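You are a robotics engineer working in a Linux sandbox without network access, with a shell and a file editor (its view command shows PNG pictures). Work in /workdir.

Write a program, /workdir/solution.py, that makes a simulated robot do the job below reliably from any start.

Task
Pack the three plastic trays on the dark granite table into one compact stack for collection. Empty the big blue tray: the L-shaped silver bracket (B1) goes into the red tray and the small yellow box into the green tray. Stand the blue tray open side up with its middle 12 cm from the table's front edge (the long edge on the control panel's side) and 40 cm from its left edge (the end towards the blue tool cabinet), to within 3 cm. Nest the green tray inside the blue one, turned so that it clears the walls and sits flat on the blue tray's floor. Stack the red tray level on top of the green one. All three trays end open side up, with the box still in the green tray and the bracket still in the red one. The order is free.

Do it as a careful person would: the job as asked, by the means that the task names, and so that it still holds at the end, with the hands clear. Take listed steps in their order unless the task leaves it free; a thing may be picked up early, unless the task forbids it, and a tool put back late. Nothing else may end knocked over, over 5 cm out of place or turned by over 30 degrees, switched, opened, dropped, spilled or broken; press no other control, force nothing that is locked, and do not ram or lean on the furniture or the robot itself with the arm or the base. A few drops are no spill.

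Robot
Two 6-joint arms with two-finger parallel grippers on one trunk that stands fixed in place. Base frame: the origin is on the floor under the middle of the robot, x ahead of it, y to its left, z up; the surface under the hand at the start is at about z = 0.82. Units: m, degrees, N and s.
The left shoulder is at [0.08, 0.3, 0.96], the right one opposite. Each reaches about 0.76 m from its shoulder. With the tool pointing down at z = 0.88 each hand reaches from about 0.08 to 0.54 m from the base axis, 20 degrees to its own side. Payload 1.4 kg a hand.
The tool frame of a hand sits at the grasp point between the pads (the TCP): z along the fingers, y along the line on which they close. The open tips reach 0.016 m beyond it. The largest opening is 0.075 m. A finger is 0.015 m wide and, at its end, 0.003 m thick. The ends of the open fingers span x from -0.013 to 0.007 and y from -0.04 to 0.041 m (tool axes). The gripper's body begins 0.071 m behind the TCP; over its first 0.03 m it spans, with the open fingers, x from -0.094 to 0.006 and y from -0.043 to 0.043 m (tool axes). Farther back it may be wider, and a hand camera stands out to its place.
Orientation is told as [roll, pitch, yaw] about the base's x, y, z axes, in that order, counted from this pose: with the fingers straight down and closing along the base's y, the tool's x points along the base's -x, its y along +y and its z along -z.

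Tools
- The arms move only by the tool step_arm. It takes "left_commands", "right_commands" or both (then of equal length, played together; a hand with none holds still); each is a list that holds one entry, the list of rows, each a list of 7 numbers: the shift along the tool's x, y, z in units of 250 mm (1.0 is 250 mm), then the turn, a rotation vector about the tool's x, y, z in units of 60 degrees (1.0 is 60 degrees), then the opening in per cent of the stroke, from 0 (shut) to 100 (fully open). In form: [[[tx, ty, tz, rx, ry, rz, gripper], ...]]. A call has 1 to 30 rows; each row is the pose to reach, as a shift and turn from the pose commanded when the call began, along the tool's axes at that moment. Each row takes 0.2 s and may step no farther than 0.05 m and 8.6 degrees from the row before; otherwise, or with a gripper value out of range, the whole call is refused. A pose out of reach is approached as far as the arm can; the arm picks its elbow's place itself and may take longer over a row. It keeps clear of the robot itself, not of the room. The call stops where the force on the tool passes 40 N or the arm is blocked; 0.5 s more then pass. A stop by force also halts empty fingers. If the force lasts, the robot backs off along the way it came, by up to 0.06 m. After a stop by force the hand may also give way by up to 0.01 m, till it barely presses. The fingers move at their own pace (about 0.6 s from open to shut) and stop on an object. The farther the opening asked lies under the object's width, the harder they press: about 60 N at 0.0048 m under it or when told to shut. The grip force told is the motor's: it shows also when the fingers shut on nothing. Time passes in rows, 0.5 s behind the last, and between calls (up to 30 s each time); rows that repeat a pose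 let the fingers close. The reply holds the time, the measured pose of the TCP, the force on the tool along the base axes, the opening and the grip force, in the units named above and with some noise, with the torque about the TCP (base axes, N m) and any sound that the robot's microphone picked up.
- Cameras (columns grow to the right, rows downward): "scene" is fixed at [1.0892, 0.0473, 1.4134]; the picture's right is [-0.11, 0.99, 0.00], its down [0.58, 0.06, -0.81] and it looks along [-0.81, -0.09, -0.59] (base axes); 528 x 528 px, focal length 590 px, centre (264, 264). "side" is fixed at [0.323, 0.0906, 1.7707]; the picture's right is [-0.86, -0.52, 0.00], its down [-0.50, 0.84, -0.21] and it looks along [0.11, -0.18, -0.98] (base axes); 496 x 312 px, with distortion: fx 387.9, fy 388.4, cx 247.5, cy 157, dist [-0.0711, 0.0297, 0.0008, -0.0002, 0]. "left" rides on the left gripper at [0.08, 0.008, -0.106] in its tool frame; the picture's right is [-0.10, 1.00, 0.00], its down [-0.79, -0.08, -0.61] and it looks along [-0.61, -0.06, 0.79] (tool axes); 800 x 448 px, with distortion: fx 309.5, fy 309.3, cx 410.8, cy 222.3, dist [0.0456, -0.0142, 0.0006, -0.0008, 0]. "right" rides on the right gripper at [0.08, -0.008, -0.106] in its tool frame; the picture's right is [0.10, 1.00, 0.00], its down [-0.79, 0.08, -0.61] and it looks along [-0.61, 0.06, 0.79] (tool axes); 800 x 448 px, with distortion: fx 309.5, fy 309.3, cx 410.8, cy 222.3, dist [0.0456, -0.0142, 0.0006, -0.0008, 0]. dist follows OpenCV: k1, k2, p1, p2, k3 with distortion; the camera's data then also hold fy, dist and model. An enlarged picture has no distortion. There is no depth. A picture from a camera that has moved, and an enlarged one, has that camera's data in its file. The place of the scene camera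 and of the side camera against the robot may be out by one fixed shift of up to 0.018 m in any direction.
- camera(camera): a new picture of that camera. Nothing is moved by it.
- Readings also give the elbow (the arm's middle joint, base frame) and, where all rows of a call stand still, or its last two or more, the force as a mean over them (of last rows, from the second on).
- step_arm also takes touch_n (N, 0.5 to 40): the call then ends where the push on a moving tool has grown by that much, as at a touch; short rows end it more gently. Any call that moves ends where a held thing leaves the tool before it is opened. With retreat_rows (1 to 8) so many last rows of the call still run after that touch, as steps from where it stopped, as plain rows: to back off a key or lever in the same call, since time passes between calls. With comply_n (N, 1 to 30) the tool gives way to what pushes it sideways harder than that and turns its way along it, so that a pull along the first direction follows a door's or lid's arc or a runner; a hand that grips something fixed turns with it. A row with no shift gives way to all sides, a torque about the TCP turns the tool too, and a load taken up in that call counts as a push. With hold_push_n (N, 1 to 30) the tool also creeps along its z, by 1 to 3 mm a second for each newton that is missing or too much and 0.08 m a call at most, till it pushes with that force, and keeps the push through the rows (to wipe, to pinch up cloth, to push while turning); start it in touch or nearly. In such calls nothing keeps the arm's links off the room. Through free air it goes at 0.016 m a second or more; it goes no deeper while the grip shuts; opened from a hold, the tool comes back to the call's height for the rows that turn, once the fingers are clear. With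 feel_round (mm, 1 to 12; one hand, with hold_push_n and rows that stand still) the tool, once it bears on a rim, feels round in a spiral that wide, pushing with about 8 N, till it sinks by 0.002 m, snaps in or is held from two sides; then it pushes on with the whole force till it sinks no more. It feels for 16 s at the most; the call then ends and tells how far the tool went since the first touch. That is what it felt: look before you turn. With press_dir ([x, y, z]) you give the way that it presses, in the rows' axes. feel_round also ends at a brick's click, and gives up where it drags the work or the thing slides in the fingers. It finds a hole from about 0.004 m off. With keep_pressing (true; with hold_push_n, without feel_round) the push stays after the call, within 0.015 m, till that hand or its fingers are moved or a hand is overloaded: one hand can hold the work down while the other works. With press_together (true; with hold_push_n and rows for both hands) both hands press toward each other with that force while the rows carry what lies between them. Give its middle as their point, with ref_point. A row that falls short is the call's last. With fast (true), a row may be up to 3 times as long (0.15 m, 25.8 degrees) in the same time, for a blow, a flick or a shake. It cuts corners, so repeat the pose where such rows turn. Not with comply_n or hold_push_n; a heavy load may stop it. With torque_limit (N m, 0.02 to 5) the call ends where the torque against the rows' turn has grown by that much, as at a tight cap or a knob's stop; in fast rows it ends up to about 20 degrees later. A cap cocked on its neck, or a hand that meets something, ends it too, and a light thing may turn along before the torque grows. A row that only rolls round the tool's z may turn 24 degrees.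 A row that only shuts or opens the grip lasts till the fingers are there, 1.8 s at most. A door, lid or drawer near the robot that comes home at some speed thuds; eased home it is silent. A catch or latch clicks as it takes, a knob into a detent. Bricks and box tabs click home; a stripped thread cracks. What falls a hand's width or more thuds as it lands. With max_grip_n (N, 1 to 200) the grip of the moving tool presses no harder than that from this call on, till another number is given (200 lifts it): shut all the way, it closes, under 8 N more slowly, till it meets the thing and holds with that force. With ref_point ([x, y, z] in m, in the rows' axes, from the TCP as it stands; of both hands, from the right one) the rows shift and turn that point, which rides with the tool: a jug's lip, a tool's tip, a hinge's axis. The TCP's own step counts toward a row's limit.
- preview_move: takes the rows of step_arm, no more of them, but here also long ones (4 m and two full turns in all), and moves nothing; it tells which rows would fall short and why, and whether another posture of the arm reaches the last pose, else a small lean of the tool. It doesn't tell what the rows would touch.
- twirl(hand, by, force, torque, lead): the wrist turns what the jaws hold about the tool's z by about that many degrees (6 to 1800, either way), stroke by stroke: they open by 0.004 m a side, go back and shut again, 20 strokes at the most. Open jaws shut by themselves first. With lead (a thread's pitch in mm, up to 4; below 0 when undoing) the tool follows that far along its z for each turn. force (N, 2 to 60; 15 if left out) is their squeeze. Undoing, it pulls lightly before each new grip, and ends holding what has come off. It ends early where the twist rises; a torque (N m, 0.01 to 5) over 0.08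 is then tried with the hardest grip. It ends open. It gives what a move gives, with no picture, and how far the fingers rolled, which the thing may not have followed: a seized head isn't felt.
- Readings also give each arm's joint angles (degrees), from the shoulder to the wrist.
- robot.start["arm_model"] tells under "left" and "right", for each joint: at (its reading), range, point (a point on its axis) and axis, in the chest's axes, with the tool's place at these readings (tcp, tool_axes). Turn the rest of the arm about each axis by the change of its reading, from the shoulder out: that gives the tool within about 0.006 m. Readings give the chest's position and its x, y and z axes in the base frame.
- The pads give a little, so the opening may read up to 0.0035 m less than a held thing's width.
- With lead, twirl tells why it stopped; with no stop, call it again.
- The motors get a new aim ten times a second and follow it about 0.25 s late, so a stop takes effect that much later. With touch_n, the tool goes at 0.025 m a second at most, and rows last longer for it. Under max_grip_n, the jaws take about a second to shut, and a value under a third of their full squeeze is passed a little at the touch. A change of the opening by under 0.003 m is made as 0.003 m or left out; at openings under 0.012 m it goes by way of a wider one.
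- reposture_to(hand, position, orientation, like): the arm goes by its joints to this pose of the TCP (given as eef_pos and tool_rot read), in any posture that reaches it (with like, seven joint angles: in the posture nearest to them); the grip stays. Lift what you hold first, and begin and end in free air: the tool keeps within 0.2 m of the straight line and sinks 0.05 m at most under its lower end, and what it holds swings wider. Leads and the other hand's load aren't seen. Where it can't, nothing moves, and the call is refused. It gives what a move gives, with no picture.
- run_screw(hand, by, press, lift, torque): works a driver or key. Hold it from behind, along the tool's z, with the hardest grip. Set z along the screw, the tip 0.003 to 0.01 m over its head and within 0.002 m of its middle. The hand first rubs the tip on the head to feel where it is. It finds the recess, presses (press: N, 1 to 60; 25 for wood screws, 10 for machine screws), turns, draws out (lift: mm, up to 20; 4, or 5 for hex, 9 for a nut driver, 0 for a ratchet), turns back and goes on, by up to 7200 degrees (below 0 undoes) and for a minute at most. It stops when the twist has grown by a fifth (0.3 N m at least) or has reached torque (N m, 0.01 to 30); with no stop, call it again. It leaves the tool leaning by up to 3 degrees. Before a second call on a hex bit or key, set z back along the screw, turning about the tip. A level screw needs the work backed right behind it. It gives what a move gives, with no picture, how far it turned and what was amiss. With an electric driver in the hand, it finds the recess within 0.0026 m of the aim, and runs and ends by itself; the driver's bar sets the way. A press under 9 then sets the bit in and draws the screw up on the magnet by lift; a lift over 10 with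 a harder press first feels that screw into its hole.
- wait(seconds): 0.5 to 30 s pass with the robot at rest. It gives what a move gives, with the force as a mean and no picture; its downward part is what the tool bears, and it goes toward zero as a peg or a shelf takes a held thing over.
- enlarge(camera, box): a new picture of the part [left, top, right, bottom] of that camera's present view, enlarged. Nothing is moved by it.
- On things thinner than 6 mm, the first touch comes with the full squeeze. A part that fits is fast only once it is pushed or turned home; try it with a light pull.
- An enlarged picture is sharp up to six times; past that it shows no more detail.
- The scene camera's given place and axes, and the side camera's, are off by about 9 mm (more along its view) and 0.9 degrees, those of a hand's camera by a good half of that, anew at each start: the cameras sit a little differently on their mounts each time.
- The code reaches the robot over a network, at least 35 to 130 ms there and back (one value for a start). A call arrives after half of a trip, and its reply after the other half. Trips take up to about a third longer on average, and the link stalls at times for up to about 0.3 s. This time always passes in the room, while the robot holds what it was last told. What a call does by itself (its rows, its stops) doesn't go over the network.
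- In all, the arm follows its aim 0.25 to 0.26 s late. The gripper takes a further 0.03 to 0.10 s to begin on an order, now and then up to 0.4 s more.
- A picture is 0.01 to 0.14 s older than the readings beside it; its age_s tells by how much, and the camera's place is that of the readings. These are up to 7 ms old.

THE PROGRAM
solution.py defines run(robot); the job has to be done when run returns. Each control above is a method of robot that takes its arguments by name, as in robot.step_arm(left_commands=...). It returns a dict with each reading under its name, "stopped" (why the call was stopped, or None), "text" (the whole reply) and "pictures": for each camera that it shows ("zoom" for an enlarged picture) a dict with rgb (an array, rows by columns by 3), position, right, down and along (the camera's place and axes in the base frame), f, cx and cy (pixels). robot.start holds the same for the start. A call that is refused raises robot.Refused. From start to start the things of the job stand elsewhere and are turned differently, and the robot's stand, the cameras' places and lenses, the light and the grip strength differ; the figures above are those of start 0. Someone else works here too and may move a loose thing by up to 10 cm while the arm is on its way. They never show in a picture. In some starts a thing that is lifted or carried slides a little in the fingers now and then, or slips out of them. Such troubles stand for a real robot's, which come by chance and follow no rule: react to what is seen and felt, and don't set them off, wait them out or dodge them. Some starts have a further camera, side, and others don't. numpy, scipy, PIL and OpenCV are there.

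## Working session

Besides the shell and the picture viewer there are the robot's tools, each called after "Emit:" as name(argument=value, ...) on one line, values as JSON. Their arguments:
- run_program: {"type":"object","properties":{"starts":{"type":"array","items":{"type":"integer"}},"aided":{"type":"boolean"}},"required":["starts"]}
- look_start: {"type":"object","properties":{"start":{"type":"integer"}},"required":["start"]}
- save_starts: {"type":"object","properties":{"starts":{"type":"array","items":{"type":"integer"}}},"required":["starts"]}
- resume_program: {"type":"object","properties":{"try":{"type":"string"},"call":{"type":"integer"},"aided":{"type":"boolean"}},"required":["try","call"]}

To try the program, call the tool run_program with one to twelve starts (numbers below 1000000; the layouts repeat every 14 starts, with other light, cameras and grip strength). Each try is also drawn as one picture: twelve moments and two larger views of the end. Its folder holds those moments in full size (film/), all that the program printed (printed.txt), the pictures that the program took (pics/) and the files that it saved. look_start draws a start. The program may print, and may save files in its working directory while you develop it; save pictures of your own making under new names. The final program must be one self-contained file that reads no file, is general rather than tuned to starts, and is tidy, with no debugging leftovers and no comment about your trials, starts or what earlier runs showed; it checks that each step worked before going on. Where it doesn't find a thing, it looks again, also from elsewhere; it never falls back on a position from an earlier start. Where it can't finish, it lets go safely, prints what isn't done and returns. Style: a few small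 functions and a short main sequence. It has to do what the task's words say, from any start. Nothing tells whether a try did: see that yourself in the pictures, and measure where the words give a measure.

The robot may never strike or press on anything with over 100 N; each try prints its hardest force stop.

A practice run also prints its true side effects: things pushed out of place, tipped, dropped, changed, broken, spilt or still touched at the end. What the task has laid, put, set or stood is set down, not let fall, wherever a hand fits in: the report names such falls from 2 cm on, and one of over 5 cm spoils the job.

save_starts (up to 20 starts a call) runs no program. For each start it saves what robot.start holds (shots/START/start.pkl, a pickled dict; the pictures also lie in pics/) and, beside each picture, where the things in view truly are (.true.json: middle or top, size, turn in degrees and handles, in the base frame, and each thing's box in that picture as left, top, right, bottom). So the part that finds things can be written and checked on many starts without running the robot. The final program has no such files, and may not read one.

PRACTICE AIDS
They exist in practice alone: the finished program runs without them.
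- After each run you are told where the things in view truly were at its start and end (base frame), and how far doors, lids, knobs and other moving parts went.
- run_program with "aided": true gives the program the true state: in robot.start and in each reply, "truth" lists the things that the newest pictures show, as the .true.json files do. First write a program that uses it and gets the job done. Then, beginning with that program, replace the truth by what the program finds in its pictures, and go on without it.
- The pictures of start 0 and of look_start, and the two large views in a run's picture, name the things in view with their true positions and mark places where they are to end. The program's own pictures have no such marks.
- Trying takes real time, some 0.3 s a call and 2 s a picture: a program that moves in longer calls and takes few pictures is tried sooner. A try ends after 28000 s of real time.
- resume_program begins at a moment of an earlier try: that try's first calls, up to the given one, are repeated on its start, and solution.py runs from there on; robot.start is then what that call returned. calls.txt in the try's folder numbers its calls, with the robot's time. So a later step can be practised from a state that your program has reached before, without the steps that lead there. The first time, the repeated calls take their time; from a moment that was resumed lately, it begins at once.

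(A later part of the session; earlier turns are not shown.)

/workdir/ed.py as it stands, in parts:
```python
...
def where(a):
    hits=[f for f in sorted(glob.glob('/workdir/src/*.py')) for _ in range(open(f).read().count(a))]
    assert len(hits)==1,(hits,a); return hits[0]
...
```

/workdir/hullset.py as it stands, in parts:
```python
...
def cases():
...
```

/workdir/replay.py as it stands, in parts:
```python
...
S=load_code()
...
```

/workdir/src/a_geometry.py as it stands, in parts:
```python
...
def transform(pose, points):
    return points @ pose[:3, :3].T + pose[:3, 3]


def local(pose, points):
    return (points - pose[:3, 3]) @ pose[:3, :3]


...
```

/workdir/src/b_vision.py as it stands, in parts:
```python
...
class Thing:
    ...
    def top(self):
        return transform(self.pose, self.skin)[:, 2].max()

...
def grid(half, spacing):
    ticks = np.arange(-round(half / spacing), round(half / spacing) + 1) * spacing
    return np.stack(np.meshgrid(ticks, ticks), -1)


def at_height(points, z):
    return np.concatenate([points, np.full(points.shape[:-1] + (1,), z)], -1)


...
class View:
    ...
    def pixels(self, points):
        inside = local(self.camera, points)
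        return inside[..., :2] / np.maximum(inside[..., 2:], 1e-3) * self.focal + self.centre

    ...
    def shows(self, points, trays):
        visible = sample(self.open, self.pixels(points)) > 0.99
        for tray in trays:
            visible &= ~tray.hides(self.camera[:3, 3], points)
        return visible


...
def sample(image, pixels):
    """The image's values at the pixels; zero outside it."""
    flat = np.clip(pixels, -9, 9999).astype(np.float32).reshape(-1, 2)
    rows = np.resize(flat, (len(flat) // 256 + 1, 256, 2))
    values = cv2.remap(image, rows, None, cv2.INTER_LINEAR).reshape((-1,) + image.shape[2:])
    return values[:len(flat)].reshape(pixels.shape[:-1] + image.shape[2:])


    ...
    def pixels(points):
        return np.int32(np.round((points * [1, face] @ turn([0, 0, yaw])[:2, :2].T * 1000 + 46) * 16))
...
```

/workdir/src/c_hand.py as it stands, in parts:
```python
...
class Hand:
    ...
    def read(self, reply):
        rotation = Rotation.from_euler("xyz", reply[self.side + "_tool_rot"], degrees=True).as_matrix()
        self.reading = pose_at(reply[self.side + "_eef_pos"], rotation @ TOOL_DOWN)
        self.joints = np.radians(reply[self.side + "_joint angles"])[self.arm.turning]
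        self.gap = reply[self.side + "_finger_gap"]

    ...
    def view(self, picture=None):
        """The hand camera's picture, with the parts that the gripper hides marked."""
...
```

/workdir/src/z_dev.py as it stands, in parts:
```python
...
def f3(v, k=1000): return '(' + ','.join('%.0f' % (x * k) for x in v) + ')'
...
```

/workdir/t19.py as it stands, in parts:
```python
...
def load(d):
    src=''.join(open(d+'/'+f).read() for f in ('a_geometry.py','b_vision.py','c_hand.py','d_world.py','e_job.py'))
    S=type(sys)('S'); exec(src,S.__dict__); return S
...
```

View /workdir/m.png

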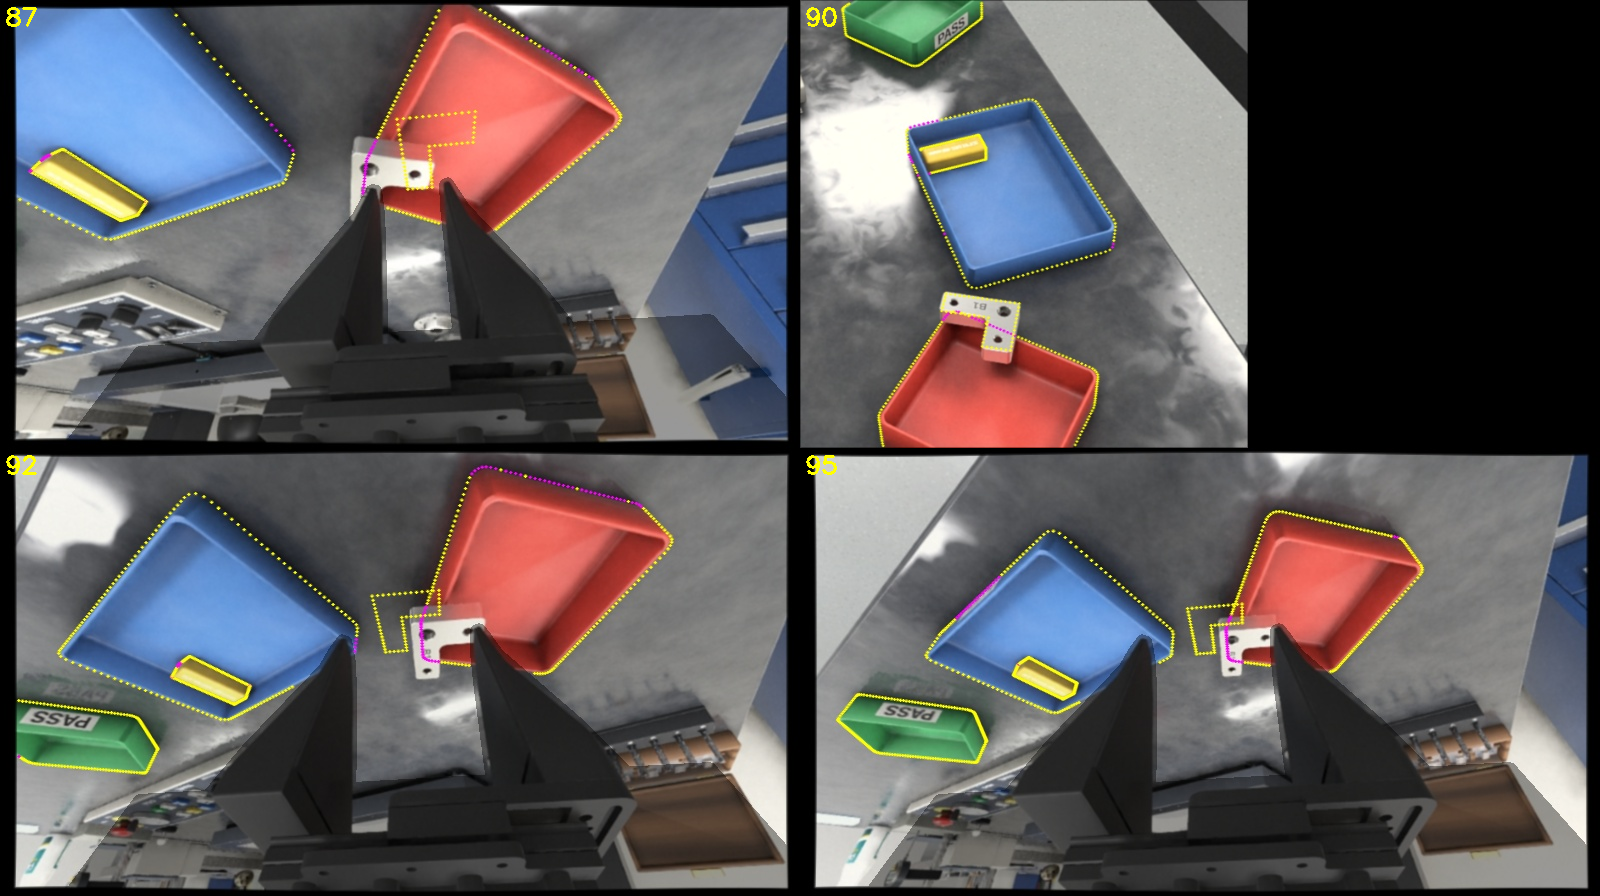

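```bash
cd /workdir && cat hullset.py; echo ------; cat t23.py; echo ------; cat x_drop.py; echo -----; cat replay.py | head -50
```

```text
from replay import *
def cases():
    out=[]
    for d in sorted(runs('018'),key=lambda d:int(d.split('start')[1])):
        f=Fake(d)
        for s in pickle.load(open(d+'/sets.pkl','rb')):
            f.snaps.append(('x',s['state'],None,s['truth'])); w=f.world(len(f.snaps)-1)
            ks=[k for k in range(s['first'],s['state']['shot']) ]
            # the pictures taken by camera()/enlarge() are the last of each step
            hand=[k for k in ks if f.shots[k][0] in('left','right')]; zoom=ks[-1]
            views=[]
            for pose,mount,op in s['views']:
                if np.allclose(mount,np.eye(4)): k=zoom
                else:
                    sn=[x for x in f.snaps if x[0]=='look' and s['first']<=x[1]['shot']<s['state']['shot']]
                    k=sn[len(views)][1]['shot']
                v=S.View(f.pic(k),pose,mount); v.open=np.unpackbits(op)[:v.open.size].reshape(v.open.shape).astype(np.float32); views.append(v)
            out.append((d.split('start')[1],s['name'],w,views,s['aim'],s['truth'][s['name']]))
    return out
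def crop(v,P,n=110,R=.07):
    u=v.pixels(P); r=R*v.focal[0]/S.local(v.camera,P)[2]; return np.array([[n/r,0,n-u[0]*n/r],[0,n/r,n-u[1]*n/r]])
------
from hullset import *
from scipy import ndimage
import time
def likeness(view,item,px):
    if item.colour: return S.sample(view.colours[item.colour],px)>1
    white=S.sample(view.image.min(2),px); light=S.sample(view.image.max(2),px)
    return (white>0.7*light)&(white>1.4*np.median(white[white>0]))
def hull(w,item,views,aim):
    plane=aim[:2,3]+S.grid(0.12,0.0025)
    pts=np.stack([S.at_height(plane,S.TABLE_Z+z) for z in np.arange(0.005,0.075,0.0025)]); P=pts.reshape(-1,3)
    votes=0
    for v in views:
        seen=v.shows(P,w.trays); like=likeness(v,item,v.pixels(P)); votes=votes+seen*np.where(like,1,-2)
    for t in w.trays:
        q=S.local(t.pose,P); d=np.max(np.abs(q[:,:2])-t.size[:2]/2,1)
        votes[(np.abs(d)<.004)&(q[:,2]<t.size[2])]=0
    lab,n=ndimage.label(votes.reshape(pts.shape[:3])>=3)
    if not n: return np.zeros((0,3)),np.zeros((0,3))
    sizes=np.bincount(lab.ravel())[1:]
    return pts[lab==sizes.argmax()+1],pts[lab>0]
if __name__=='__main__':
  rows=[]
  for d,name,w,views,aim,tr in cases():
    item=w.box if 'box' in name else w.bracket; t=time.time(); c,al=hull(w,item,views,aim); t=time.time()-t; C=np.array(tr['centre'])
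    s='%2s %s T%3d z%s '%(d,item.name[:3],tr['tilt'],S.f3(np.array(tr['foot_top_z'])-.82))
    if len(c):
        ev,ax=np.linalg.eigh(np.cov(c[:,:2].T)+1e-9*np.eye(2)); s+='n%4d/%4d d%s z%s sd%s yaw %.0f/%.0f'%(len(c),len(al),S.f3(c.mean(0)[:2]-C[:2]),S.f3(np.percentile(c[:,2],[0,50,100])-.82),S.f3(np.sqrt(12*ev)),np.degrees(np.arctan2(ax[1,1],ax[0,1]))%180,tr['yaw']%180)
    print(s,'%.1fs'%t)
    if item is w.bracket:
        ims=[]
        for v in views:
            M=crop(v,C,70); im=cv2.warpAffine(np.clip(v.image*(0.6+.4*v.open[...,None]),0,255).astype(np.uint8),M,(140,140))[:,:,::-1].copy()
            if len(c):
                m=np.zeros((140,140),np.uint8)
                for u in v.pixels(c)@M[:,:2].T+M[:,2]: cv2.circle(m,tuple(u.round().astype(int)),1,1,-1)
                cv2.drawContours(im,cv2.findContours(m,0,1)[0],-1,(0,255,0),1)
            ims.append(im)
        ims+= [0*ims[0]]*(4-len(ims)); r=np.hstack(ims); cv2.putText(r,d,(2,14),0,.5,(0,255,255),1); rows.append(r)
  rows+=[0*rows[0]]*(-len(rows)%3)
  cv2.imwrite('m.png',np.vstack([np.hstack(rows[i:i+3]) for i in range(0,len(rows),3)]))
------

INJECT = ''
BUDGET = 600
def pack(world):
    overview(world); move_thing(world, plan(world, steps_left(world)[0]))
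    sets = []
    try:
      for item, tray, name in ((world.box, world.green, 'stylus box'), (world.bracket, world.red, 'angle bracket')):
        for k in range(2 if item is world.box else 3):
            world.scan(world.scene_view())
            if item.lost: break
            way = best_way(world, item, tray, turns(FLOOR, range(0, 360, 45)))
            if not way or not take(world, way): let_go(world, way); break
            hand = way.hand; goal = goal_of(way); line = np.linspace(item.pose[:3, 3], goal[:3, 3], 200)
            if item.base is tray: line = np.linspace(goal[:3, 3], world.blue.pose[:3, 3], 200)
            t = tray if RNG.random() < .5 or item.base is None else world.blue
            d = np.max(np.abs(local(t.pose, line)[:, :2]) - t.size[:2] / 2, 1); i = np.argmin(np.abs(d - RNG.uniform(-.012, .012)))
            hand.settle(raised(hand.pose, .873 - item.pose[2, 3]), .005)
            spot = level_pose([*line[i, :2], .873], yaw_of(item.pose) + i / 200 * difference(goal, item.pose)[5])
            hand.settle(spot @ np.linalg.inv(hand.in_hand), .005); world.shift(item, hand.pose @ hand.in_hand)
            let_go(world, way); world.scan(world.scene_view(), world.trays); tr = TRUTH[name]
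            log('INJECT drop', name, tr['tilt'], tr['foot_top_z'])
            aim = nudged(spot, np.r_[RNG.uniform(-.02, .02), RNG.uniform(-.06, .06), 0, 0, 0, 0]); n0 = len(SHOTS)
            views = look_round(world, aim)
            sets.append(dict(name=name, truth=dict(TRUTH), aim=aim, state=state(world), first=n0, views=[(v.pose, v.mount, np.packbits(v.open > .99)) for v in views]))
            if tr['tilt'] % 180 > 8 or tr['foot_top_z'][0] > .835: break
    finally: pickle.dump(sets, open('sets.pkl', 'wb'))
    raise SystemError('experiment over')
-----
import pickle,glob,cv2,numpy as np,os,sys,importlib.util
def load_code():
    src=''.join(open(f).read() for f in sorted(glob.glob('/workdir/src/[a-e]_*.py')))
    dev=open('/workdir/src/z_dev.py').read(); src+=dev[:dev.index('class Spy')]
    m=type(sys)('S'); exec(compile(src,'S','exec'),m.__dict__); return m
S=load_code()
rgb=lambda f: cv2.imread(f)[:,:,::-1].copy()
class Fake:
    def __init__(s,d):
        s.d=d; s.start,s.shots,s.snaps=pickle.load(open(d+'/snaps.pkl','rb'))
        for c,p in s.start['pictures'].items(): p['rgb']=rgb(f'{d}/pics/000_{c}.png')
        s.files=[f for f in sorted(glob.glob(d+'/pics/*.png'),key=lambda f:int(os.path.basename(f).split('_')[0])) if not os.path.basename(f).startswith('000')]
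        assert len(s.files)==len(s.shots),(len(s.files),len(s.shots)); s.k=0; s.n=0
    def pic(s,k): c,p=s.shots[k]; return dict(p,rgb=rgb(s.files[k]))
    def camera(s,**k):
        s.k+=1; c=s.shots[s.k-1][0]; p=s.pic(s.k-1); return {'pictures':{c:p,'zoom':p,'scene':p}}
    enlarge=camera
    def world(s,i):
        kind,st,arg,truth=s.snaps[i]; w=S.World(s); T=lambda j: None if j is None else w.things[j]
        for t,(p,b,f,*l) in zip(w.things,st["things"]): t.pose,t.base,t.flat,t.lost=p,T(b),f,bool(l and l[0]); len(l)>1 and l[1]<0 and t.turn_over()
        for h,v in zip(w.hands,st['hands']):
            for k,x in v.items(): setattr(h,k,x)
            h.held=T(v['held'])
        w.scene_pose,w.place=st['scene'],st['place']; s.k=st['shot']; s.n=st['n']
        S.TRUTH.clear(); S.TRUTH.update(truth); return w
    def find(s,n):
        for i,(kind,st,arg,_) in enumerate(s.snaps):
            if st['n']+(0 if kind=='scan' else 1 if arg[1] is None else 2)==n: return i
    def play(s,i):
        kind,st,arg,truth=s.snaps[i]; w=s.world(i)
        if kind=='scan':
            s.k-=1; v=w.scene_view() if s.shots[s.k][0] in('scene','zoom') else None
            return w,v,w.scan(v),None
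        h=w.hands[arg[0]=='right']; seen=w.look(h,arg[1]); return w,h.last_view,seen,h
def runs(*ns): return [d for n in ns for d in sorted(glob.glob(f'/workdir/runs/{n}_*')) if os.path.exists(d+'/snaps.pkl')]
```

```bash
cd /workdir && export OMP_NUM_THREADS=1; time python3 t23.py 2>&1 | tail -40 | cut -c1-200
```

```text
 0 yel T180 z(4,20) n1508/1508 d(1,-2) z(5,12,30) sd(21,57) yaw 147/146 0.6s
 0 yel T 90 z(0,22) n1596/1596 d(3,-1) z(5,12,27) sd(23,58) yaw 142/143 0.6s
 0 bra T180 z(4,19) n1252/2005 d(-5,-9) z(5,15,32) sd(29,55) yaw 116/91 0.7s
 0 bra T148 z(4,41) n 545/ 618 d(3,-10) z(5,15,40) sd(27,53) yaw 17/157 0.7s
 1 yel T 90 z(4,64) n1768/1768 d(2,-3) z(5,35,70) sd(18,25) yaw 156/65 0.6s
 1 bra T 50 z(0,56) n  95/ 114 d(-15,-17) z(37,45,52) sd(11,13) yaw 15/85 0.7s
 2 yel T  0 z(35,51) n1853/1861 d(-2,-1) z(10,42,60) sd(23,62) yaw 14/14 0.6s
 2 bra T  0 z(4,19) n1467/1473 d(-6,7) z(5,15,35) sd(32,60) yaw 52/84 0.7s
 3 yel T180 z(0,16) n1318/1318 d(2,1) z(5,12,25) sd(21,56) yaw 2/5 0.6s
 3 yel T 90 z(0,60) n1481/1481 d(-0,1) z(5,35,62) sd(18,23) yaw 1/175 0.6s
 3 bra T  0 z(0,15) n 945/ 949 d(-8,-1) z(5,12,37) sd(29,54) yaw 99/128 0.7s
 4 yel T180 z(0,16) n1472/1472 d(2,1) z(5,12,25) sd(22,60) yaw 38/38 0.6s
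 4 yel T180 z(35,51) n2191/2191 d(3,2) z(17,42,60) sd(21,58) yaw 14/14 0.7s
 4 bra T  0 z(35,50) n1017/1087 d(-1,9) z(32,47,57) sd(30,60) yaw 43/75 0.8s
 5 yel T 90 z(4,26) n1040/1040 d(-0,4) z(5,17,27) sd(14,59) yaw 0/179 0.6s
 5 bra T 24 z(4,48) n1456/1604 d(-11,9) z(7,32,60) sd(30,53) yaw 93/124 0.8s
 6 yel T  0 z(0,16) n 619/ 660 d(6,-5) z(5,10,35) sd(26,66) yaw 161/155 0.7s
 6 yel T180 z(0,16) n1656/1656 d(1,-1) z(5,12,30) sd(21,58) yaw 12/12 0.7s
 6 bra T 62 z(0,60) n 145/ 275 d(-5,-17) z(40,52,62) sd(11,14) yaw 20/110 0.8s
 7 yel T  0 z(0,16) n1240/1240 d(2,-4) z(5,12,30) sd(22,61) yaw 173/174 0.6s
 7 yel T 90 z(0,22) n1470/1470 d(2,-3) z(5,12,27) sd(18,61) yaw 168/166 0.6s
 7 bra T 22 z(4,45) n1375/1411 d(-8,9) z(10,30,50) sd(30,52) yaw 81/116 0.7s
 8 yel T180 z(0,16) n1491/1491 d(1,2) z(5,12,27) sd(21,57) yaw 76/77 0.6s
 8 yel T 90 z(0,22) n1573/1573 d(1,3) z(5,15,35) sd(16,58) yaw 41/42 0.6s
 8 bra T 50 z(0,56) n 166/ 445 d(-142,120) z(5,12,25) sd(4,33) yaw 89/89 0.7s
 9 yel T 90 z(0,22) n1209/1209 d(1,-1) z(5,17,35) sd(14,62) yaw 9/11 0.6s
 9 bra T  0 z(4,19) n1318/1320 d(-8,1) z(5,15,32) sd(30,59) yaw 65/94 0.7s
 9 bra T 48 z(0,55) n  97/ 166 d(-11,-22) z(30,45,50) sd(10,15) yaw 16/95 0.7s
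10 yel T  0 z(28,44) n1223/1226 d(1,-1) z(22,35,50) sd(24,62) yaw 178/178 0.6s
10 bra T 28 z(4,52) n 392/ 541 d(-12,15) z(12,32,50) sd(20,32) yaw 25/113 0.7s
29 yel T180 z(0,16) n 811/ 811 d(16,-3) z(5,12,32) sd(21,29) yaw 173/174 0.6s
29 bra T144 z(0,48) n 238/ 316 d(-8,13) z(5,10,22) sd(14,29) yaw 18/106 0.7s
real	0m27.510s
user	0m24.904s
sys	0m3.279s
```

View /workdir/m.png

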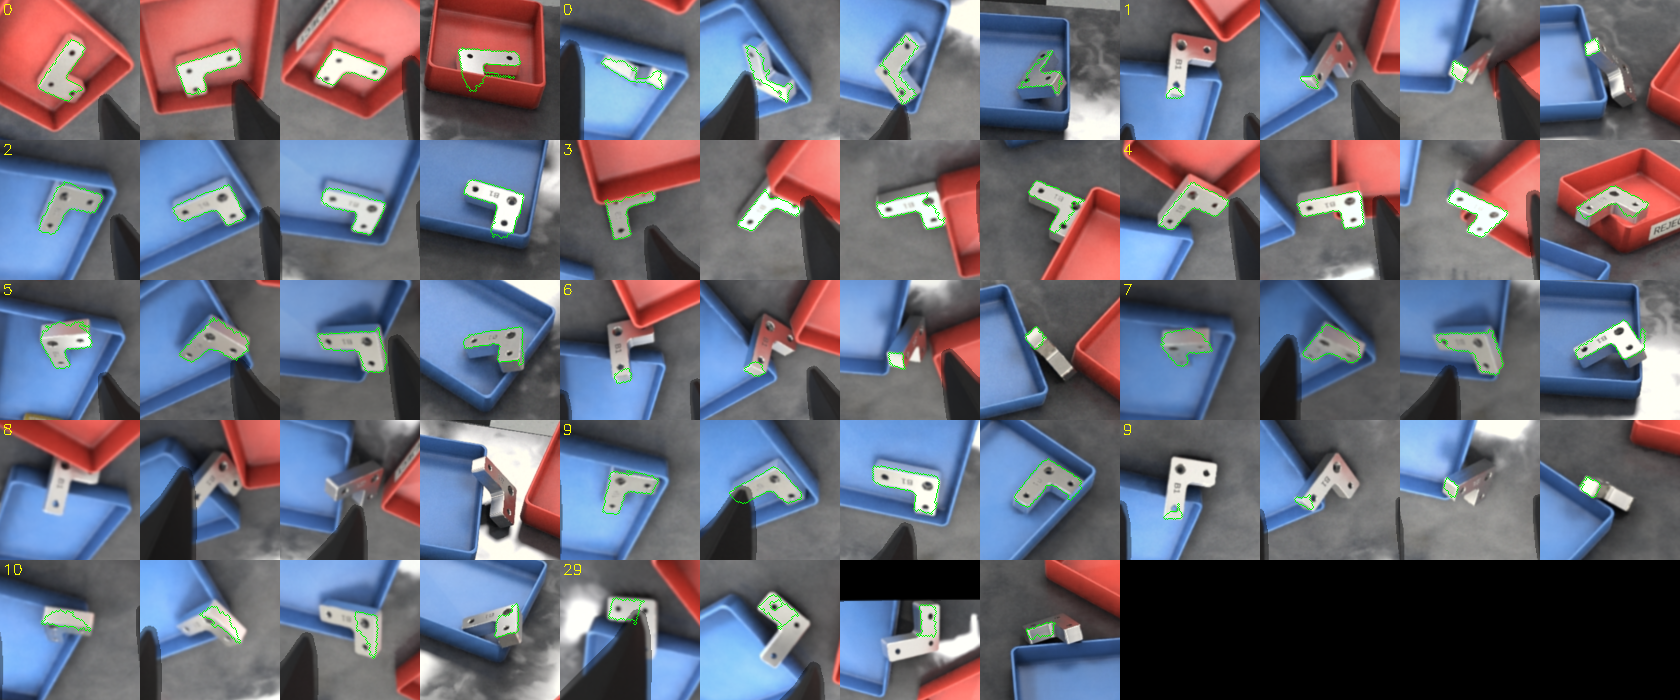

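```bash
cd /workdir && cat > t25.py <<'EOF'
# how often is an item lost after an undisturbed let_go?
import glob,pickle,re
tot=lost=0
for d in sorted(glob.glob('runs/01[479]_*')+glob.glob('runs/010_*')):
    try: start,shots,snaps=pickle.load(open(d+'/snaps.pkl','rb'))
    except Exception: continue
    txt=open(d+'/printed.txt').read()
    if 'box slipped' in txt or 'bracket slipped' in txt: continue
    ev=[(s[1]['n'],i) for a,s in zip(snaps,snaps[1:]) if s[0]=='scan' and a[0]=='look' and s[1]['place'] is not None for i in (3,4) if len(s[1]['things'][i])>3 and s[1]['things'][i][3]]
    tot+=1; lost+=bool(ev)
    if ev: print(d,ev)
print(tot,lost)
EOF
python3 t25.py
```

```text
runs/017_start0 [(53, 4)]
runs/017_start1 [(27, 3), (44, 3), (71, 4)]
runs/017_start2 [(34, 3), (51, 3), (79, 4)]
runs/017_start3 [(27, 3), (55, 3), (55, 4), (73, 3), (91, 3)]
runs/017_start4 [(29, 3)]
runs/017_start5 [(28, 3), (48, 4)]
runs/017_start6 [(27, 3)]
runs/017_start8 [(28, 3)]
31 8
```

```bash
cd /workdir && cat > t26.py <<'EOF'
from hullset import *
import time,pickle,os
np_=np
def vote_map(view,trays):
    behind=np.zeros(view.open.shape,np.uint8)
    for t in trays: cv2.fillConvexPoly(behind,cv2.convexHull(view.pixels(S.transform(t.pose,t.skin)).round().astype(np.int32)),1)
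    behind=cv2.erode(behind,np.ones((5,5)))>0
    tray=np.max([view.colours[t.colour] for t in trays],0)>TH
    white=view.image.min(2); bright=(white>1.4*np.median(white))|(view.colours['yellow']>1)
    return np.float32(np.where(tray&behind,-2,np.where(behind|bright,1,GREY)))
def hull(w,views,aim):
    plane=aim[:2,3]+S.grid(0.12,0.003).reshape(-1,2)
    P=np.vstack([S.at_height(plane,S.TABLE_Z+z) for z in np.arange(0.012,0.07,0.003)])
    votes=sum(v.shows(P,w.trays)*S.sample(vote_map(v,w.trays),v.pixels(P)) for v in views)
    return P[votes>=LEAST]
C=cases()
for TH,GREY,LEAST in ((1,-.5,2.4),(1,-1,2.9),(1.3,-.5,2.4)):
  print(TH,GREY,LEAST)
  for d,name,w,views,aim,tr in C:
    P=hull(w,views,aim); c=np.array(tr['centre']); top=P[P[:,2]>.82+.040]
    ins=max(-np.max(np.abs(S.local(t.pose,c)[:2])-t.size[:2]/2) for t in w.trays)
    awk=tr['foot_top_z'][1]>.82+.03
    s='%2s %s T%3d z%s in%+3.0f n%4d '%(d,name[-3:],tr['tilt'],S.f3(np.array(tr['foot_top_z'])-.82),1000*ins,len(top))
    if len(top):
        m=np.median(top,0); near=P[np.linalg.norm(P[:,:2]-m[:2],axis=1)<.05]; low=near[near[:,2]<.82+.03]
        t=min(w.trays,key=lambda t:np.max(np.abs(S.local(t.pose,m)[:2])-t.size[:2]/2))
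        dd=np.max(np.abs(S.local(t.pose,low)[:,:2])-t.size[:2]/2,1)
        s+='top%s sd%s low in %d out %d'%(S.f3(m-c),S.f3(top.std(0)),(dd<-.006).sum(),(dd>.004).sum())
    if awk or len(top): print(s)
EOF
export OMP_NUM_THREADS=1; python3 t26.py
```

```text
1 -0.5 2.4
 0 box T 90 z(0,22) in-35 n1415 top(-158,-16,43) sd(15,29,8) low in 0 out 479
 0 ket T180 z(4,19) in+32 n 793 top(-129,0,43) sd(9,56,9) low in 0 out 250
 0 ket T148 z(4,41) in+19 n 519 top(-112,44,37) sd(9,9,8) low in 0 out 2
 1 box T 90 z(4,64) in+22 n1080 top(76,-12,17) sd(50,37,8) low in 0 out 0
 1 ket T 50 z(0,56) in-11 n 602 top(-121,-17,26) sd(43,16,8) low in 0 out 27
 2 box T  0 z(35,51) in +1 n 913 top(-3,-1,5) sd(30,19,6) low in 2 out 289
 2 ket T  0 z(4,19) in+30 n  89 top(-9,50,40) sd(51,25,5) low in 639 out 0
 3 box T180 z(0,16) in-27 n1084 top(51,53,52) sd(104,69,8) low in 0 out 13
 3 box T 90 z(0,60) in-18 n 745 top(11,1,21) sd(44,54,9) low in 0 out 371
 3 ket T  0 z(0,15) in-32 n 473 top(-151,-51,53) sd(19,14,7) low in 0 out 0
 4 box T180 z(0,16) in-36 n   4 top(101,-107,41) sd(4,2,3) low in 0 out 20
 4 box T180 z(35,51) in+11 n1050 top(-4,4,5) sd(52,26,7) low in 43 out 55
 4 ket T  0 z(35,50) in -3 n 732 top(-5,12,6) sd(14,14,4) low in 33 out 20
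 5 box T 90 z(4,26) in+13 n  41 top(72,-135,30) sd(19,67,7) low in 0 out 566
 5 ket T 24 z(4,48) in+28 n 768 top(-104,-44,22) sd(53,40,8) low in 0 out 116
 6 box T  0 z(0,16) in-66 n 369 top(-132,44,46) sd(78,50,10) low in 0 out 0
 6 box T180 z(0,16) in-50 n  56 top(72,-155,37) sd(46,78,8) low in 0 out 202
 6 ket T 62 z(0,60) in-15 n 697 top(-110,-10,27) sd(46,20,8) low in 0 out 0
 7 box T  0 z(0,16) in-23 n  60 top(97,-107,37) sd(4,23,3) low in 0 out 198
 7 box T 90 z(0,22) in-43 n  46 top(67,-168,34) sd(4,28,5) low in 0 out 77
 7 ket T 22 z(4,45) in+30 n1124 top(-118,48,29) sd(57,21,9) low in 0 out 12
 8 box T180 z(0,16) in-67 n 555 top(-34,-7,43) sd(22,30,7) low in 0 out 846
 8 box T 90 z(0,22) in-21 n 242 top(-20,5,37) sd(36,19,7) low in 0 out 780
 8 ket T 50 z(0,56) in -7 n1203 top(-113,33,26) sd(43,62,9) low in 0 out 116
 9 box T 90 z(0,22) in-15 n 907 top(-126,5,46) sd(67,40,9) low in 0 out 43
 9 ket T  0 z(4,19) in+25 n   4 top(-24,29,37) sd(3,0,1) low in 728 out 0
 9 ket T 48 z(0,55) in-15 n 120 top(-12,-15,19) sd(5,9,7) low in 0 out 187
10 box T  0 z(28,44) in +3 n1323 top(-27,-57,18) sd(83,38,9) low in 0 out 18
10 ket T 28 z(4,52) in+14 n 283 top(-7,20,17) sd(11,7,4) low in 322 out 7
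29 box T180 z(0,16) in-34 n 532 top(78,-84,46) sd(17,21,8) low in 0 out 0
29 ket T144 z(0,48) in-17 n 120 top(-11,45,27) sd(14,45,9) low in 0 out 373
1 -1 2.9
 0 box T 90 z(0,22) in-35 n  83 top(-173,-88,43) sd(20,33,8) low in 0 out 52
 0 ket T180 z(4,19) in+32 n  98 top(-144,-58,37) sd(2,81,8) low in 0 out 85
 0 ket T148 z(4,41) in+19 n   1 top(20,8,19) sd(0,0,0) low in 496 out 0
 1 box T 90 z(4,64) in+22 n 856 top(73,-9,17) sd(49,37,8) low in 0 out 0
 1 ket T 50 z(0,56) in-11 n  56 top(-16,-17,18) sd(17,10,4) low in 0 out 9
 2 box T  0 z(35,51) in +1 n 761 top(-3,-1,5) sd(18,7,5) low in 2 out 75
 2 ket T  0 z(4,19) in+30 n  53 top(-6,50,40) sd(6,3,5) low in 621 out 0
 3 box T180 z(0,16) in-27 n 382 top(63,167,58) sd(12,24,7) low in 0 out 0
 3 box T 90 z(0,60) in-18 n 472 top(5,1,24) sd(44,41,9) low in 0 out 276
 4 box T180 z(35,51) in+11 n 739 top(2,4,5) sd(32,21,5) low in 42 out 11
 4 ket T  0 z(35,50) in -3 n 628 top(-5,12,6) sd(14,14,4) low in 29 out 1
 5 box T 90 z(4,26) in+13 n   7 top(105,-126,36) sd(4,20,4) low in 0 out 316
 5 ket T 24 z(4,48) in+28 n 291 top(-14,19,19) sd(31,35,4) low in 513 out 3
 6 box T  0 z(0,16) in-66 n  37 top(-111,143,37) sd(61,74,7) low in 0 out 5
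 6 box T180 z(0,16) in-50 n  16 top(111,-189,46) sd(3,43,10) low in 0 out 70
 6 ket T 62 z(0,60) in-15 n 141 top(-8,-13,18) sd(52,18,5) low in 0 out 56
 7 ket T 22 z(4,45) in+30 n 136 top(-7,21,20) sd(10,8,5) low in 665 out 0
 8 box T180 z(0,16) in-67 n 182 top(-28,-4,43) sd(6,7,8) low in 0 out 725
 8 box T 90 z(0,22) in-21 n  69 top(-26,5,46) sd(5,5,5) low in 0 out 594
 8 ket T 50 z(0,56) in -7 n  74 top(-17,-12,20) sd(23,16,7) low in 0 out 9
 9 box T 90 z(0,22) in-15 n  15 top(-105,86,52) sd(1,4,3) low in 0 out 0
 9 ket T 48 z(0,55) in-15 n  46 top(-11,-21,18) sd(4,3,3) low in 0 out 64
10 box T  0 z(28,44) in +3 n 460 top(3,-6,9) sd(43,36,6) low in 109 out 54
10 ket T 28 z(4,52) in+14 n 219 top(-13,20,17) sd(11,6,4) low in 312 out 1
29 box T180 z(0,16) in-34 n 176 top(90,-84,40) sd(14,21,8) low in 0 out 0
29 ket T144 z(0,48) in-17 n  14 top(16,95,30) sd(16,108,13) low in 0 out 0
1.3 -0.5 2.4
 0 box T180 z(4,20) in+43 n   4 top(-94,-34,36) sd(6,4,3) low in 0 out 0
 0 box T 90 z(0,22) in-35 n1421 top(-158,-16,43) sd(15,29,8) low in 0 out 479
 0 ket T180 z(4,19) in+32 n 793 top(-129,0,43) sd(9,56,9) low in 0 out 250
 0 ket T148 z(4,41) in+19 n 686 top(-106,38,34) sd(45,22,8) low in 0 out 2
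 1 box T 90 z(4,64) in+22 n1101 top(76,-12,17) sd(50,36,8) low in 0 out 0
 1 ket T 50 z(0,56) in-11 n 627 top(-121,-17,26) sd(46,16,8) low in 0 out 27
 2 box T  0 z(35,51) in +1 n 967 top(-3,-1,5) sd(30,19,6) low in 3 out 321
 2 ket T  0 z(4,19) in+30 n 188 top(-15,47,43) sd(37,18,7) low in 833 out 0
 3 box T180 z(0,16) in-27 n1100 top(51,53,52) sd(104,69,8) low in 0 out 13
 3 box T 90 z(0,60) in-18 n 756 top(11,1,21) sd(44,53,9) low in 0 out 375
 3 ket T  0 z(0,15) in-32 n 474 top(-151,-51,53) sd(19,14,7) low in 0 out 0
 4 box T180 z(0,16) in-36 n   5 top(99,-106,43) sd(77,82,5) low in 0 out 20
 4 box T180 z(35,51) in+11 n1068 top(-4,4,5) sd(52,26,7) low in 49 out 55
 4 ket T  0 z(35,50) in -3 n 789 top(-5,12,6) sd(15,14,4) low in 47 out 22
 5 box T 90 z(4,26) in+13 n  93 top(57,39,48) sd(67,92,10) low in 126 out 0
 5 ket T 24 z(4,48) in+28 n 980 top(-29,-47,22) sd(56,49,8) low in 253 out 0
 6 box T  0 z(0,16) in-66 n 516 top(-111,54,46) sd(68,66,9) low in 4 out 0
 6 box T180 z(0,16) in-50 n  56 top(72,-155,37) sd(46,78,8) low in 0 out 202
 6 ket T 62 z(0,60) in-15 n 725 top(-110,-10,27) sd(47,19,8) low in 0 out 0
 7 box T  0 z(0,16) in-23 n  60 top(97,-107,37) sd(4,23,3) low in 0 out 198
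 7 box T 90 z(0,22) in-43 n  46 top(67,-168,34) sd(4,28,5) low in 0 out 77
 7 ket T 22 z(4,45) in+30 n1221 top(-112,45,29) sd(57,21,9) low in 0 out 10
 8 box T180 z(0,16) in-67 n 591 top(-37,-7,43) sd(27,46,7) low in 0 out 803
 8 box T 90 z(0,22) in-21 n 261 top(-20,5,37) sd(35,18,7) low in 0 out 791
 8 ket T 50 z(0,56) in -7 n1300 top(-113,33,26) sd(45,61,9) low in 0 out 116
 9 box T 90 z(0,22) in-15 n 926 top(-126,5,46) sd(68,42,9) low in 0 out 43
 9 ket T  0 z(4,19) in+25 n  24 top(-19,29,35) sd(5,1,3) low in 824 out 0
 9 ket T 48 z(0,55) in-15 n 133 top(-12,-15,21) sd(5,9,7) low in 0 out 194
10 box T  0 z(28,44) in +3 n1375 top(-27,-54,18) sd(82,39,9) low in 0 out 42
10 ket T 28 z(4,52) in+14 n 354 top(-10,20,17) sd(11,7,5) low in 489 out 14
29 box T180 z(0,16) in-34 n 796 top(66,-78,43) sd(47,97,8) low in 0 out 0
29 ket T144 z(0,48) in-17 n 130 top(-11,45,27) sd(16,46,9) low in 0 out 373
```

```bash
cd /workdir && cat > t27.py <<'EOF'
from hullset import *
from scipy import ndimage
import sys
def likeness(view,item,px):
    if item.colour: return S.sample(view.colours[item.colour],px)>1
    rgb=S.sample(view.image,px); white=rgb.min(-1); light=rgb.max(-1)
    return (white>SAT*light)&(white>BR*np.median(white[white>0]))
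def hull(w,item,views,aim):
    plane=aim[:2,3]+S.grid(0.12,0.0025)
    pts=np.stack([S.at_height(plane,S.TABLE_Z+z) for z in np.arange(0.039,0.06,0.0025)]); P=pts.reshape(-1,3)
    votes=sum(v.shows(P,w.trays)*np.where(likeness(v,item,v.pixels(P)),1,NEG) for v in views)
    lab,n=ndimage.label(votes.reshape(pts.shape[:3])>=LEAST)
    return sorted([pts[lab==i+1] for i in range(n)],key=len,reverse=True)
C=[c for c in cases() if 'ket' in c[1]]
for SAT,BR,NEG,LEAST in ((.7,1.4,-2,3),(.7,1.2,-2,3),(.7,1.4,-1,2),(.7,1.1,-2,3)):
  print(SAT,BR,NEG,LEAST)
  for d,name,w,views,aim,tr in C:
    cs=hull(w,w.box if 'box' in name else w.bracket,views,aim); c=np.array(tr['centre'])
    ins=lambda c:max(-np.max(np.abs(S.local(t.pose,c)[:2])-t.size[:2]/2) for t in w.trays)
    awk=tr['foot_top_z'][1]>.82+.03
    s='%2s T%3d z%s in%+3.0f '%(d,tr['tilt'],S.f3(np.array(tr['foot_top_z'])-.82),1000*ins(c))
    s+=' '.join('n%d d%.0f in%.0f'%(len(x),1000*np.linalg.norm((x.mean(0)-c)[:2]),1000*ins(x.mean(0))) for x in cs[:3])
    if awk or cs: print(s)
EOF
export OMP_NUM_THREADS=1; python3 t27.py
```

```text
0.7 1.4 -2 3
 0 T180 z(4,19) in+32 n87 d144 in-50 n9 d148 in-53 n8 d148 in-54
 0 T148 z(4,41) in+19 n2 d28 in17 n2 d23 in14 n2 d19 in12
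 1 T 50 z(0,56) in-11 n97 d23 in6 n2 d141 in-76 n1 d12 in-4
 3 T  0 z(0,15) in-32 n1 d190 in-17
 4 T  0 z(35,50) in -3 n930 d9 in4
 5 T 24 z(4,48) in+28 n380 d22 in9 n54 d114 in-12 n16 d115 in-16
 6 T 62 z(0,60) in-15 n143 d17 in2 n18 d115 in-33 n1 d9 in-6
 7 T 22 z(4,45) in+30 n241 d20 in11 n3 d30 in16 n3 d35 in1
 8 T 50 z(0,56) in -7 n93 d20 in8 n17 d25 in-19 n10 d143 in-69
 9 T 48 z(0,55) in-15 n92 d24 in7
10 T 28 z(4,52) in+14 n121 d23 in-1 n3 d15 in6 n2 d29 in-9
29 T144 z(0,48) in-17 n17 d25 in-2 n1 d18 in-4
0.7 1.2 -2 3
 0 T180 z(4,19) in+32 n531 d140 in-47 n507 d128 in-36 n478 d187 in-71
 0 T148 z(4,41) in+19 n14 d24 in14
 1 T 50 z(0,56) in-11 n247 d141 in-71 n112 d22 in5 n7 d101 in-63
 2 T  0 z(4,19) in+30 n51 d50 in-7 n1 d50 in-5
 3 T  0 z(0,15) in-32 n6 d191 in-17 n1 d123 in-63 n1 d29 in-3
 4 T  0 z(35,50) in -3 n1086 d8 in4 n1 d131 in-1 n1 d76 in-46
 5 T 24 z(4,48) in+28 n497 d23 in8 n65 d115 in-12 n19 d116 in-16
 6 T 62 z(0,60) in-15 n155 d17 in2 n127 d116 in-37 n1 d9 in-6
 7 T 22 z(4,45) in+30 n351 d21 in10 n2 d169 in-51 n2 d18 in14
 8 T 50 z(0,56) in -7 n107 d21 in8 n47 d212 in-67 n42 d23 in-18
 9 T 48 z(0,55) in-15 n124 d24 in7 n2 d14 in-5 n1 d21 in-3
10 T 28 z(4,52) in+14 n719 d106 in-80 n486 d21 in1 n10 d157 in-18
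29 T144 z(0,48) in-17 n44 d25 in-3
0.7 1.4 -1 2
 0 T180 z(4,19) in+32 n418 d155 in-57 n416 d127 in-34 n327 d143 in-28
 0 T148 z(4,41) in+19 n491 d120 in-35 n169 d118 in-58 n39 d7 in26
 1 T 50 z(0,56) in-11 n498 d125 in-26 n222 d21 in4 n39 d135 in-27
 2 T  0 z(4,19) in+30 n164 d31 in31 n27 d29 in14 n14 d18 in26
 3 T  0 z(0,15) in-32 n450 d161 in-43 n53 d32 in-2 n16 d200 in-16
 4 T  0 z(35,50) in -3 n1962 d10 in3 n27 d124 in-28 n9 d165 in-9
 5 T 24 z(4,48) in+28 n805 d22 in11 n476 d128 in-33 n413 d113 in-16
 6 T 62 z(0,60) in-15 n367 d113 in-21 n280 d16 in1 n8 d15 in-14
 7 T 22 z(4,45) in+30 n931 d26 in6 n627 d142 in-37 n334 d107 in-7
 8 T 50 z(0,56) in -7 n678 d30 in-17 n658 d118 in-33 n585 d193 in-33
 9 T  0 z(4,19) in+25 n73 d29 in27 n3 d16 in35
 9 T 48 z(0,55) in-15 n169 d23 in5 n48 d15 in-12 n2 d14 in-3
10 T 28 z(4,52) in+14 n428 d23 in-0 n323 d109 in-90 n14 d111 in-72
29 T144 z(0,48) in-17 n160 d46 in-44 n23 d26 in-3 n3 d58 in-52
0.7 1.1 -2 3
 0 T180 z(4,19) in+32 n1781 d129 in-33 n987 d185 in-70 n660 d140 in-46
 0 T148 z(4,41) in+19 n407 d101 in-42 n124 d122 in-54 n26 d125 in-50
 1 T 50 z(0,56) in-11 n529 d141 in-69 n314 d105 in-67 n146 d193 in-68
 2 T  0 z(4,19) in+30 n152 d51 in-8 n25 d44 in-4 n13 d72 in-15
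 3 T  0 z(0,15) in-32 n339 d134 in-59 n314 d114 in-61 n177 d12 in-29
 4 T  0 z(35,50) in -3 n2439 d123 in-15 n1151 d8 in3 n338 d156 in-68
 5 T 24 z(4,48) in+28 n570 d119 in-46 n568 d23 in7 n88 d115 in-13
 6 T 62 z(0,60) in-15 n224 d116 in-41 n160 d17 in1 n3 d10 in-6
 7 T 22 z(4,45) in+30 n675 d127 in-52 n399 d22 in9 n360 d90 in-37
 8 T 50 z(0,56) in -7 n738 d78 in-10 n677 d104 in-59 n176 d198 in-52
 9 T  0 z(4,19) in+25 n657 d100 in-73 n404 d130 in-80 n248 d168 in-70
 9 T 48 z(0,55) in-15 n735 d130 in-75 n614 d128 in-83 n137 d24 in7
10 T 28 z(4,52) in+14 n2410 d110 in-77 n1395 d116 in-13 n584 d21 in1
29 T144 z(0,48) in-17 n3163 d233 in-38 n619 d231 in-34 n60 d169 in-64
```

```bash
cd /workdir && cat > t28.py <<'EOF'
from hullset import *
def jut(views,tray,trays):
    flat=S.grid(0.1,0.002).reshape(-1,2); flat=flat[np.all(np.abs(flat)<tray.size[:2]/2-INS,1)]
    q=np.vstack([S.at_height(flat,tray.size[2]+z) for z in ZS]); P=S.transform(tray.pose,q)
    votes=sum(v.shows(P,[])*np.where(S.sample(v.colours[tray.colour],v.pixels(P))<TH,1,-3) for v in views)
    return P[votes>=3]
C=cases()
for INS,ZS,TH in ((0.001,(.003,.006,.009),1),(0.001,(.002,.004),.8),(0.003,(.004,.008,.012),.8)):
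  print(INS,ZS,TH)
  for d,name,w,views,aim,tr in C:
    c=np.array(tr['centre'])
    ins=lambda c:max(-np.max(np.abs(S.local(t.pose,c)[:2])-t.size[:2]/2) for t in w.trays)
    awk=tr['foot_top_z'][1]>.82+.03
    s='%s%2s %s T%3d z%s in%+3.0f '%('*' if awk else ' ',d,name[-3:],tr['tilt'],S.f3(np.array(tr['foot_top_z'])-.82),1000*ins(c))
    cs=[(t,jut(views,t,w.trays)) for t in w.trays]; cs=[(t,x) for t,x in cs if len(x)]
    s+=' '.join('%s n%d d%.0f in%.0f'%(t.name[:3],len(x),1000*np.linalg.norm((np.median(x,0)-c)[:2]),1000*ins(np.median(x,0))) for t,x in cs)
    if awk or cs: print(s)
EOF
export OMP_NUM_THREADS=1; python3 t28.py
```

```text
0.001 (0.003, 0.006, 0.009) 1
  0 box T180 z(4,20) in+43 blu n232 d79 in3
  0 box T 90 z(0,22) in-35 blu n576 d181 in59
  0 ket T180 z(4,19) in+32 blu n65 d309 in6 red n78 d35 in4
* 0 ket T148 z(4,41) in+19 blu n482 d24 in21
* 1 box T 90 z(4,64) in+22 blu n249 d228 in3 gre n439 d4 in21
* 1 ket T 50 z(0,56) in-11 blu n25 d217 in5 red n3 d43 in3
* 2 box T  0 z(35,51) in +1 blu n298 d169 in23 gre n340 d9 in8
  2 ket T  0 z(4,19) in+30 blu n332 d13 in31 gre n339 d193 in8
  3 box T180 z(0,16) in-27 blu n134 d182 in41 gre n131 d146 in5
* 3 box T 90 z(0,60) in-18 blu n167 d205 in42 gre n67 d75 in5
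  3 ket T  0 z(0,15) in-32 blu n263 d280 in5 red n8 d92 in3
  4 box T180 z(0,16) in-36 blu n375 d246 in7 gre n15 d52 in3
* 4 box T180 z(35,51) in+11 blu n283 d254 in33 gre n638 d3 in14
* 4 ket T  0 z(35,50) in -3 blu n32 d71 in3 red n745 d19 in16
  5 box T 90 z(4,26) in+13 blu n332 d108 in30
* 5 ket T 24 z(4,48) in+28 blu n1387 d6 in29
  6 box T  0 z(0,16) in-66 blu n200 d199 in31
* 6 ket T 62 z(0,60) in-15 blu n26 d219 in4 red n36 d181 in5
  7 box T  0 z(0,16) in-23 blu n96 d148 in3 gre n14 d146 in4
  7 box T 90 z(0,22) in-43 blu n115 d88 in3 gre n8 d203 in3
* 7 ket T 22 z(4,45) in+30 blu n1022 d15 in19
  8 box T180 z(0,16) in-67 blu n144 d200 in29
  8 box T 90 z(0,22) in-21 gre n9 d143 in3
* 8 ket T 50 z(0,56) in -7 blu n250 d192 in5
  9 box T 90 z(0,22) in-15 blu n602 d205 in6 gre n18 d26 in4
  9 ket T  0 z(4,19) in+25 blu n112 d15 in39 red n44 d269 in3
* 9 ket T 48 z(0,55) in-15 blu n50 d20 in5 red n80 d224 in5
*10 box T  0 z(28,44) in +3 blu n964 d11 in13 gre n11 d221 in3
*10 ket T 28 z(4,52) in+14 blu n1318 d156 in15 red n13 d108 in4
 29 box T180 z(0,16) in-34 blu n584 d161 in51 gre n6 d103 in3
*29 ket T144 z(0,48) in-17 blu n63 d97 in2 red n30 d194 in4
0.001 (0.002, 0.004) 0.8
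  0 box T180 z(4,20) in+43 blu n128 d69 in33
  0 box T 90 z(0,22) in-35 blu n445 d187 in56
  0 ket T180 z(4,19) in+32 blu n20 d313 in2 red n11 d37 in3
* 0 ket T148 z(4,41) in+19 blu n184 d25 in17
* 1 box T 90 z(4,64) in+22 blu n61 d232 in2 gre n241 d3 in21
* 1 ket T 50 z(0,56) in-11 blu n3 d220 in2
* 2 box T  0 z(35,51) in +1 blu n161 d164 in35 gre n227 d9 in8
  2 ket T  0 z(4,19) in+30 blu n148 d21 in23 gre n235 d193 in8
  3 box T180 z(0,16) in-27 blu n101 d187 in45 gre n28 d151 in3
* 3 box T 90 z(0,60) in-18 blu n126 d208 in46 gre n3 d59 in3
  3 ket T  0 z(0,15) in-32 blu n55 d281 in3
  4 box T180 z(0,16) in-36 blu n143 d192 in37 gre n3 d51 in3
* 4 box T180 z(35,51) in+11 blu n173 d258 in38 gre n409 d3 in13
* 4 ket T  0 z(35,50) in -3 blu n5 d70 in1 red n299 d18 in15
  5 box T 90 z(4,26) in+13 blu n200 d108 in39
* 5 ket T 24 z(4,48) in+28 blu n893 d7 in29
  6 box T  0 z(0,16) in-66 blu n114 d197 in39
* 6 ket T 62 z(0,60) in-15 blu n6 d221 in3 red n8 d183 in3
  7 box T  0 z(0,16) in-23 blu n30 d151 in1 gre n1 d148 in2
  7 box T 90 z(0,22) in-43 blu n33 d90 in1 gre n1 d204 in3
* 7 ket T 22 z(4,45) in+30 blu n642 d14 in19
  8 box T180 z(0,16) in-67 blu n95 d198 in34
* 8 ket T 50 z(0,56) in -7 blu n81 d194 in3
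  9 box T 90 z(0,22) in-15 blu n237 d152 in44 gre n3 d27 in3
  9 ket T  0 z(4,19) in+25 blu n78 d17 in41
* 9 ket T 48 z(0,55) in-15 blu n11 d21 in5 red n7 d233 in4
*10 box T  0 z(28,44) in +3 blu n547 d9 in11 gre n6 d222 in3
*10 ket T 28 z(4,52) in+14 blu n732 d158 in13 red n1 d108 in2
 29 box T180 z(0,16) in-34 blu n361 d161 in51
*29 ket T144 z(0,48) in-17 blu n10 d28 in4 red n3 d196 in2
0.003 (0.004, 0.008, 0.012) 0.8
  0 box T180 z(4,20) in+43 blu n125 d78 in5
  0 box T 90 z(0,22) in-35 blu n423 d177 in61
  0 ket T180 z(4,19) in+32 blu n55 d307 in8 red n100 d29 in6
* 0 ket T148 z(4,41) in+19 blu n309 d161 in11
* 1 box T 90 z(4,64) in+22 blu n179 d226 in5 gre n408 d4 in21
* 1 ket T 50 z(0,56) in-11 blu n30 d28 in11
* 2 box T  0 z(35,51) in +1 blu n163 d173 in10 gre n226 d9 in8
  2 ket T  0 z(4,19) in+30 blu n120 d20 in25 gre n230 d193 in8
  3 box T180 z(0,16) in-27 blu n92 d185 in37 gre n116 d144 in8
* 3 box T 90 z(0,60) in-18 blu n160 d238 in32 gre n15 d59 in5
  3 ket T  0 z(0,15) in-32 blu n250 d278 in7
  4 box T180 z(0,16) in-36 blu n276 d245 in9 gre n12 d56 in5
* 4 box T180 z(35,51) in+11 blu n210 d253 in29 gre n509 d4 in14
* 4 ket T  0 z(35,50) in -3 blu n19 d74 in4 red n706 d20 in17
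  5 box T 90 z(4,26) in+13 blu n151 d113 in7
* 5 ket T 24 z(4,48) in+28 blu n997 d9 in23
  6 box T  0 z(0,16) in-66 blu n70 d197 in26
* 6 ket T 62 z(0,60) in-15 blu n13 d216 in5 red n32 d178 in7
  7 box T  0 z(0,16) in-23 blu n53 d146 in5 gre n8 d144 in6
  7 box T 90 z(0,22) in-43 blu n74 d85 in5 gre n8 d200 in5
* 7 ket T 22 z(4,45) in+30 blu n788 d15 in19
  8 box T180 z(0,16) in-67 blu n80 d200 in24
  8 box T 90 z(0,22) in-21 gre n5 d140 in5
* 8 ket T 50 z(0,56) in -7 blu n267 d190 in7
  9 box T 90 z(0,22) in-15 blu n360 d203 in8 gre n10 d26 in6
  9 ket T  0 z(4,19) in+25 blu n39 d17 in39
* 9 ket T 48 z(0,55) in-15 blu n51 d25 in9 red n61 d223 in10
*10 box T  0 z(28,44) in +3 blu n718 d9 in11 gre n1 d220 in4
*10 ket T 28 z(4,52) in+14 blu n976 d158 in13 red n10 d109 in5
 29 box T180 z(0,16) in-34 blu n399 d165 in53 gre n2 d105 in4
*29 ket T144 z(0,48) in-17 blu n16 d135 in4 red n27 d191 in6
```

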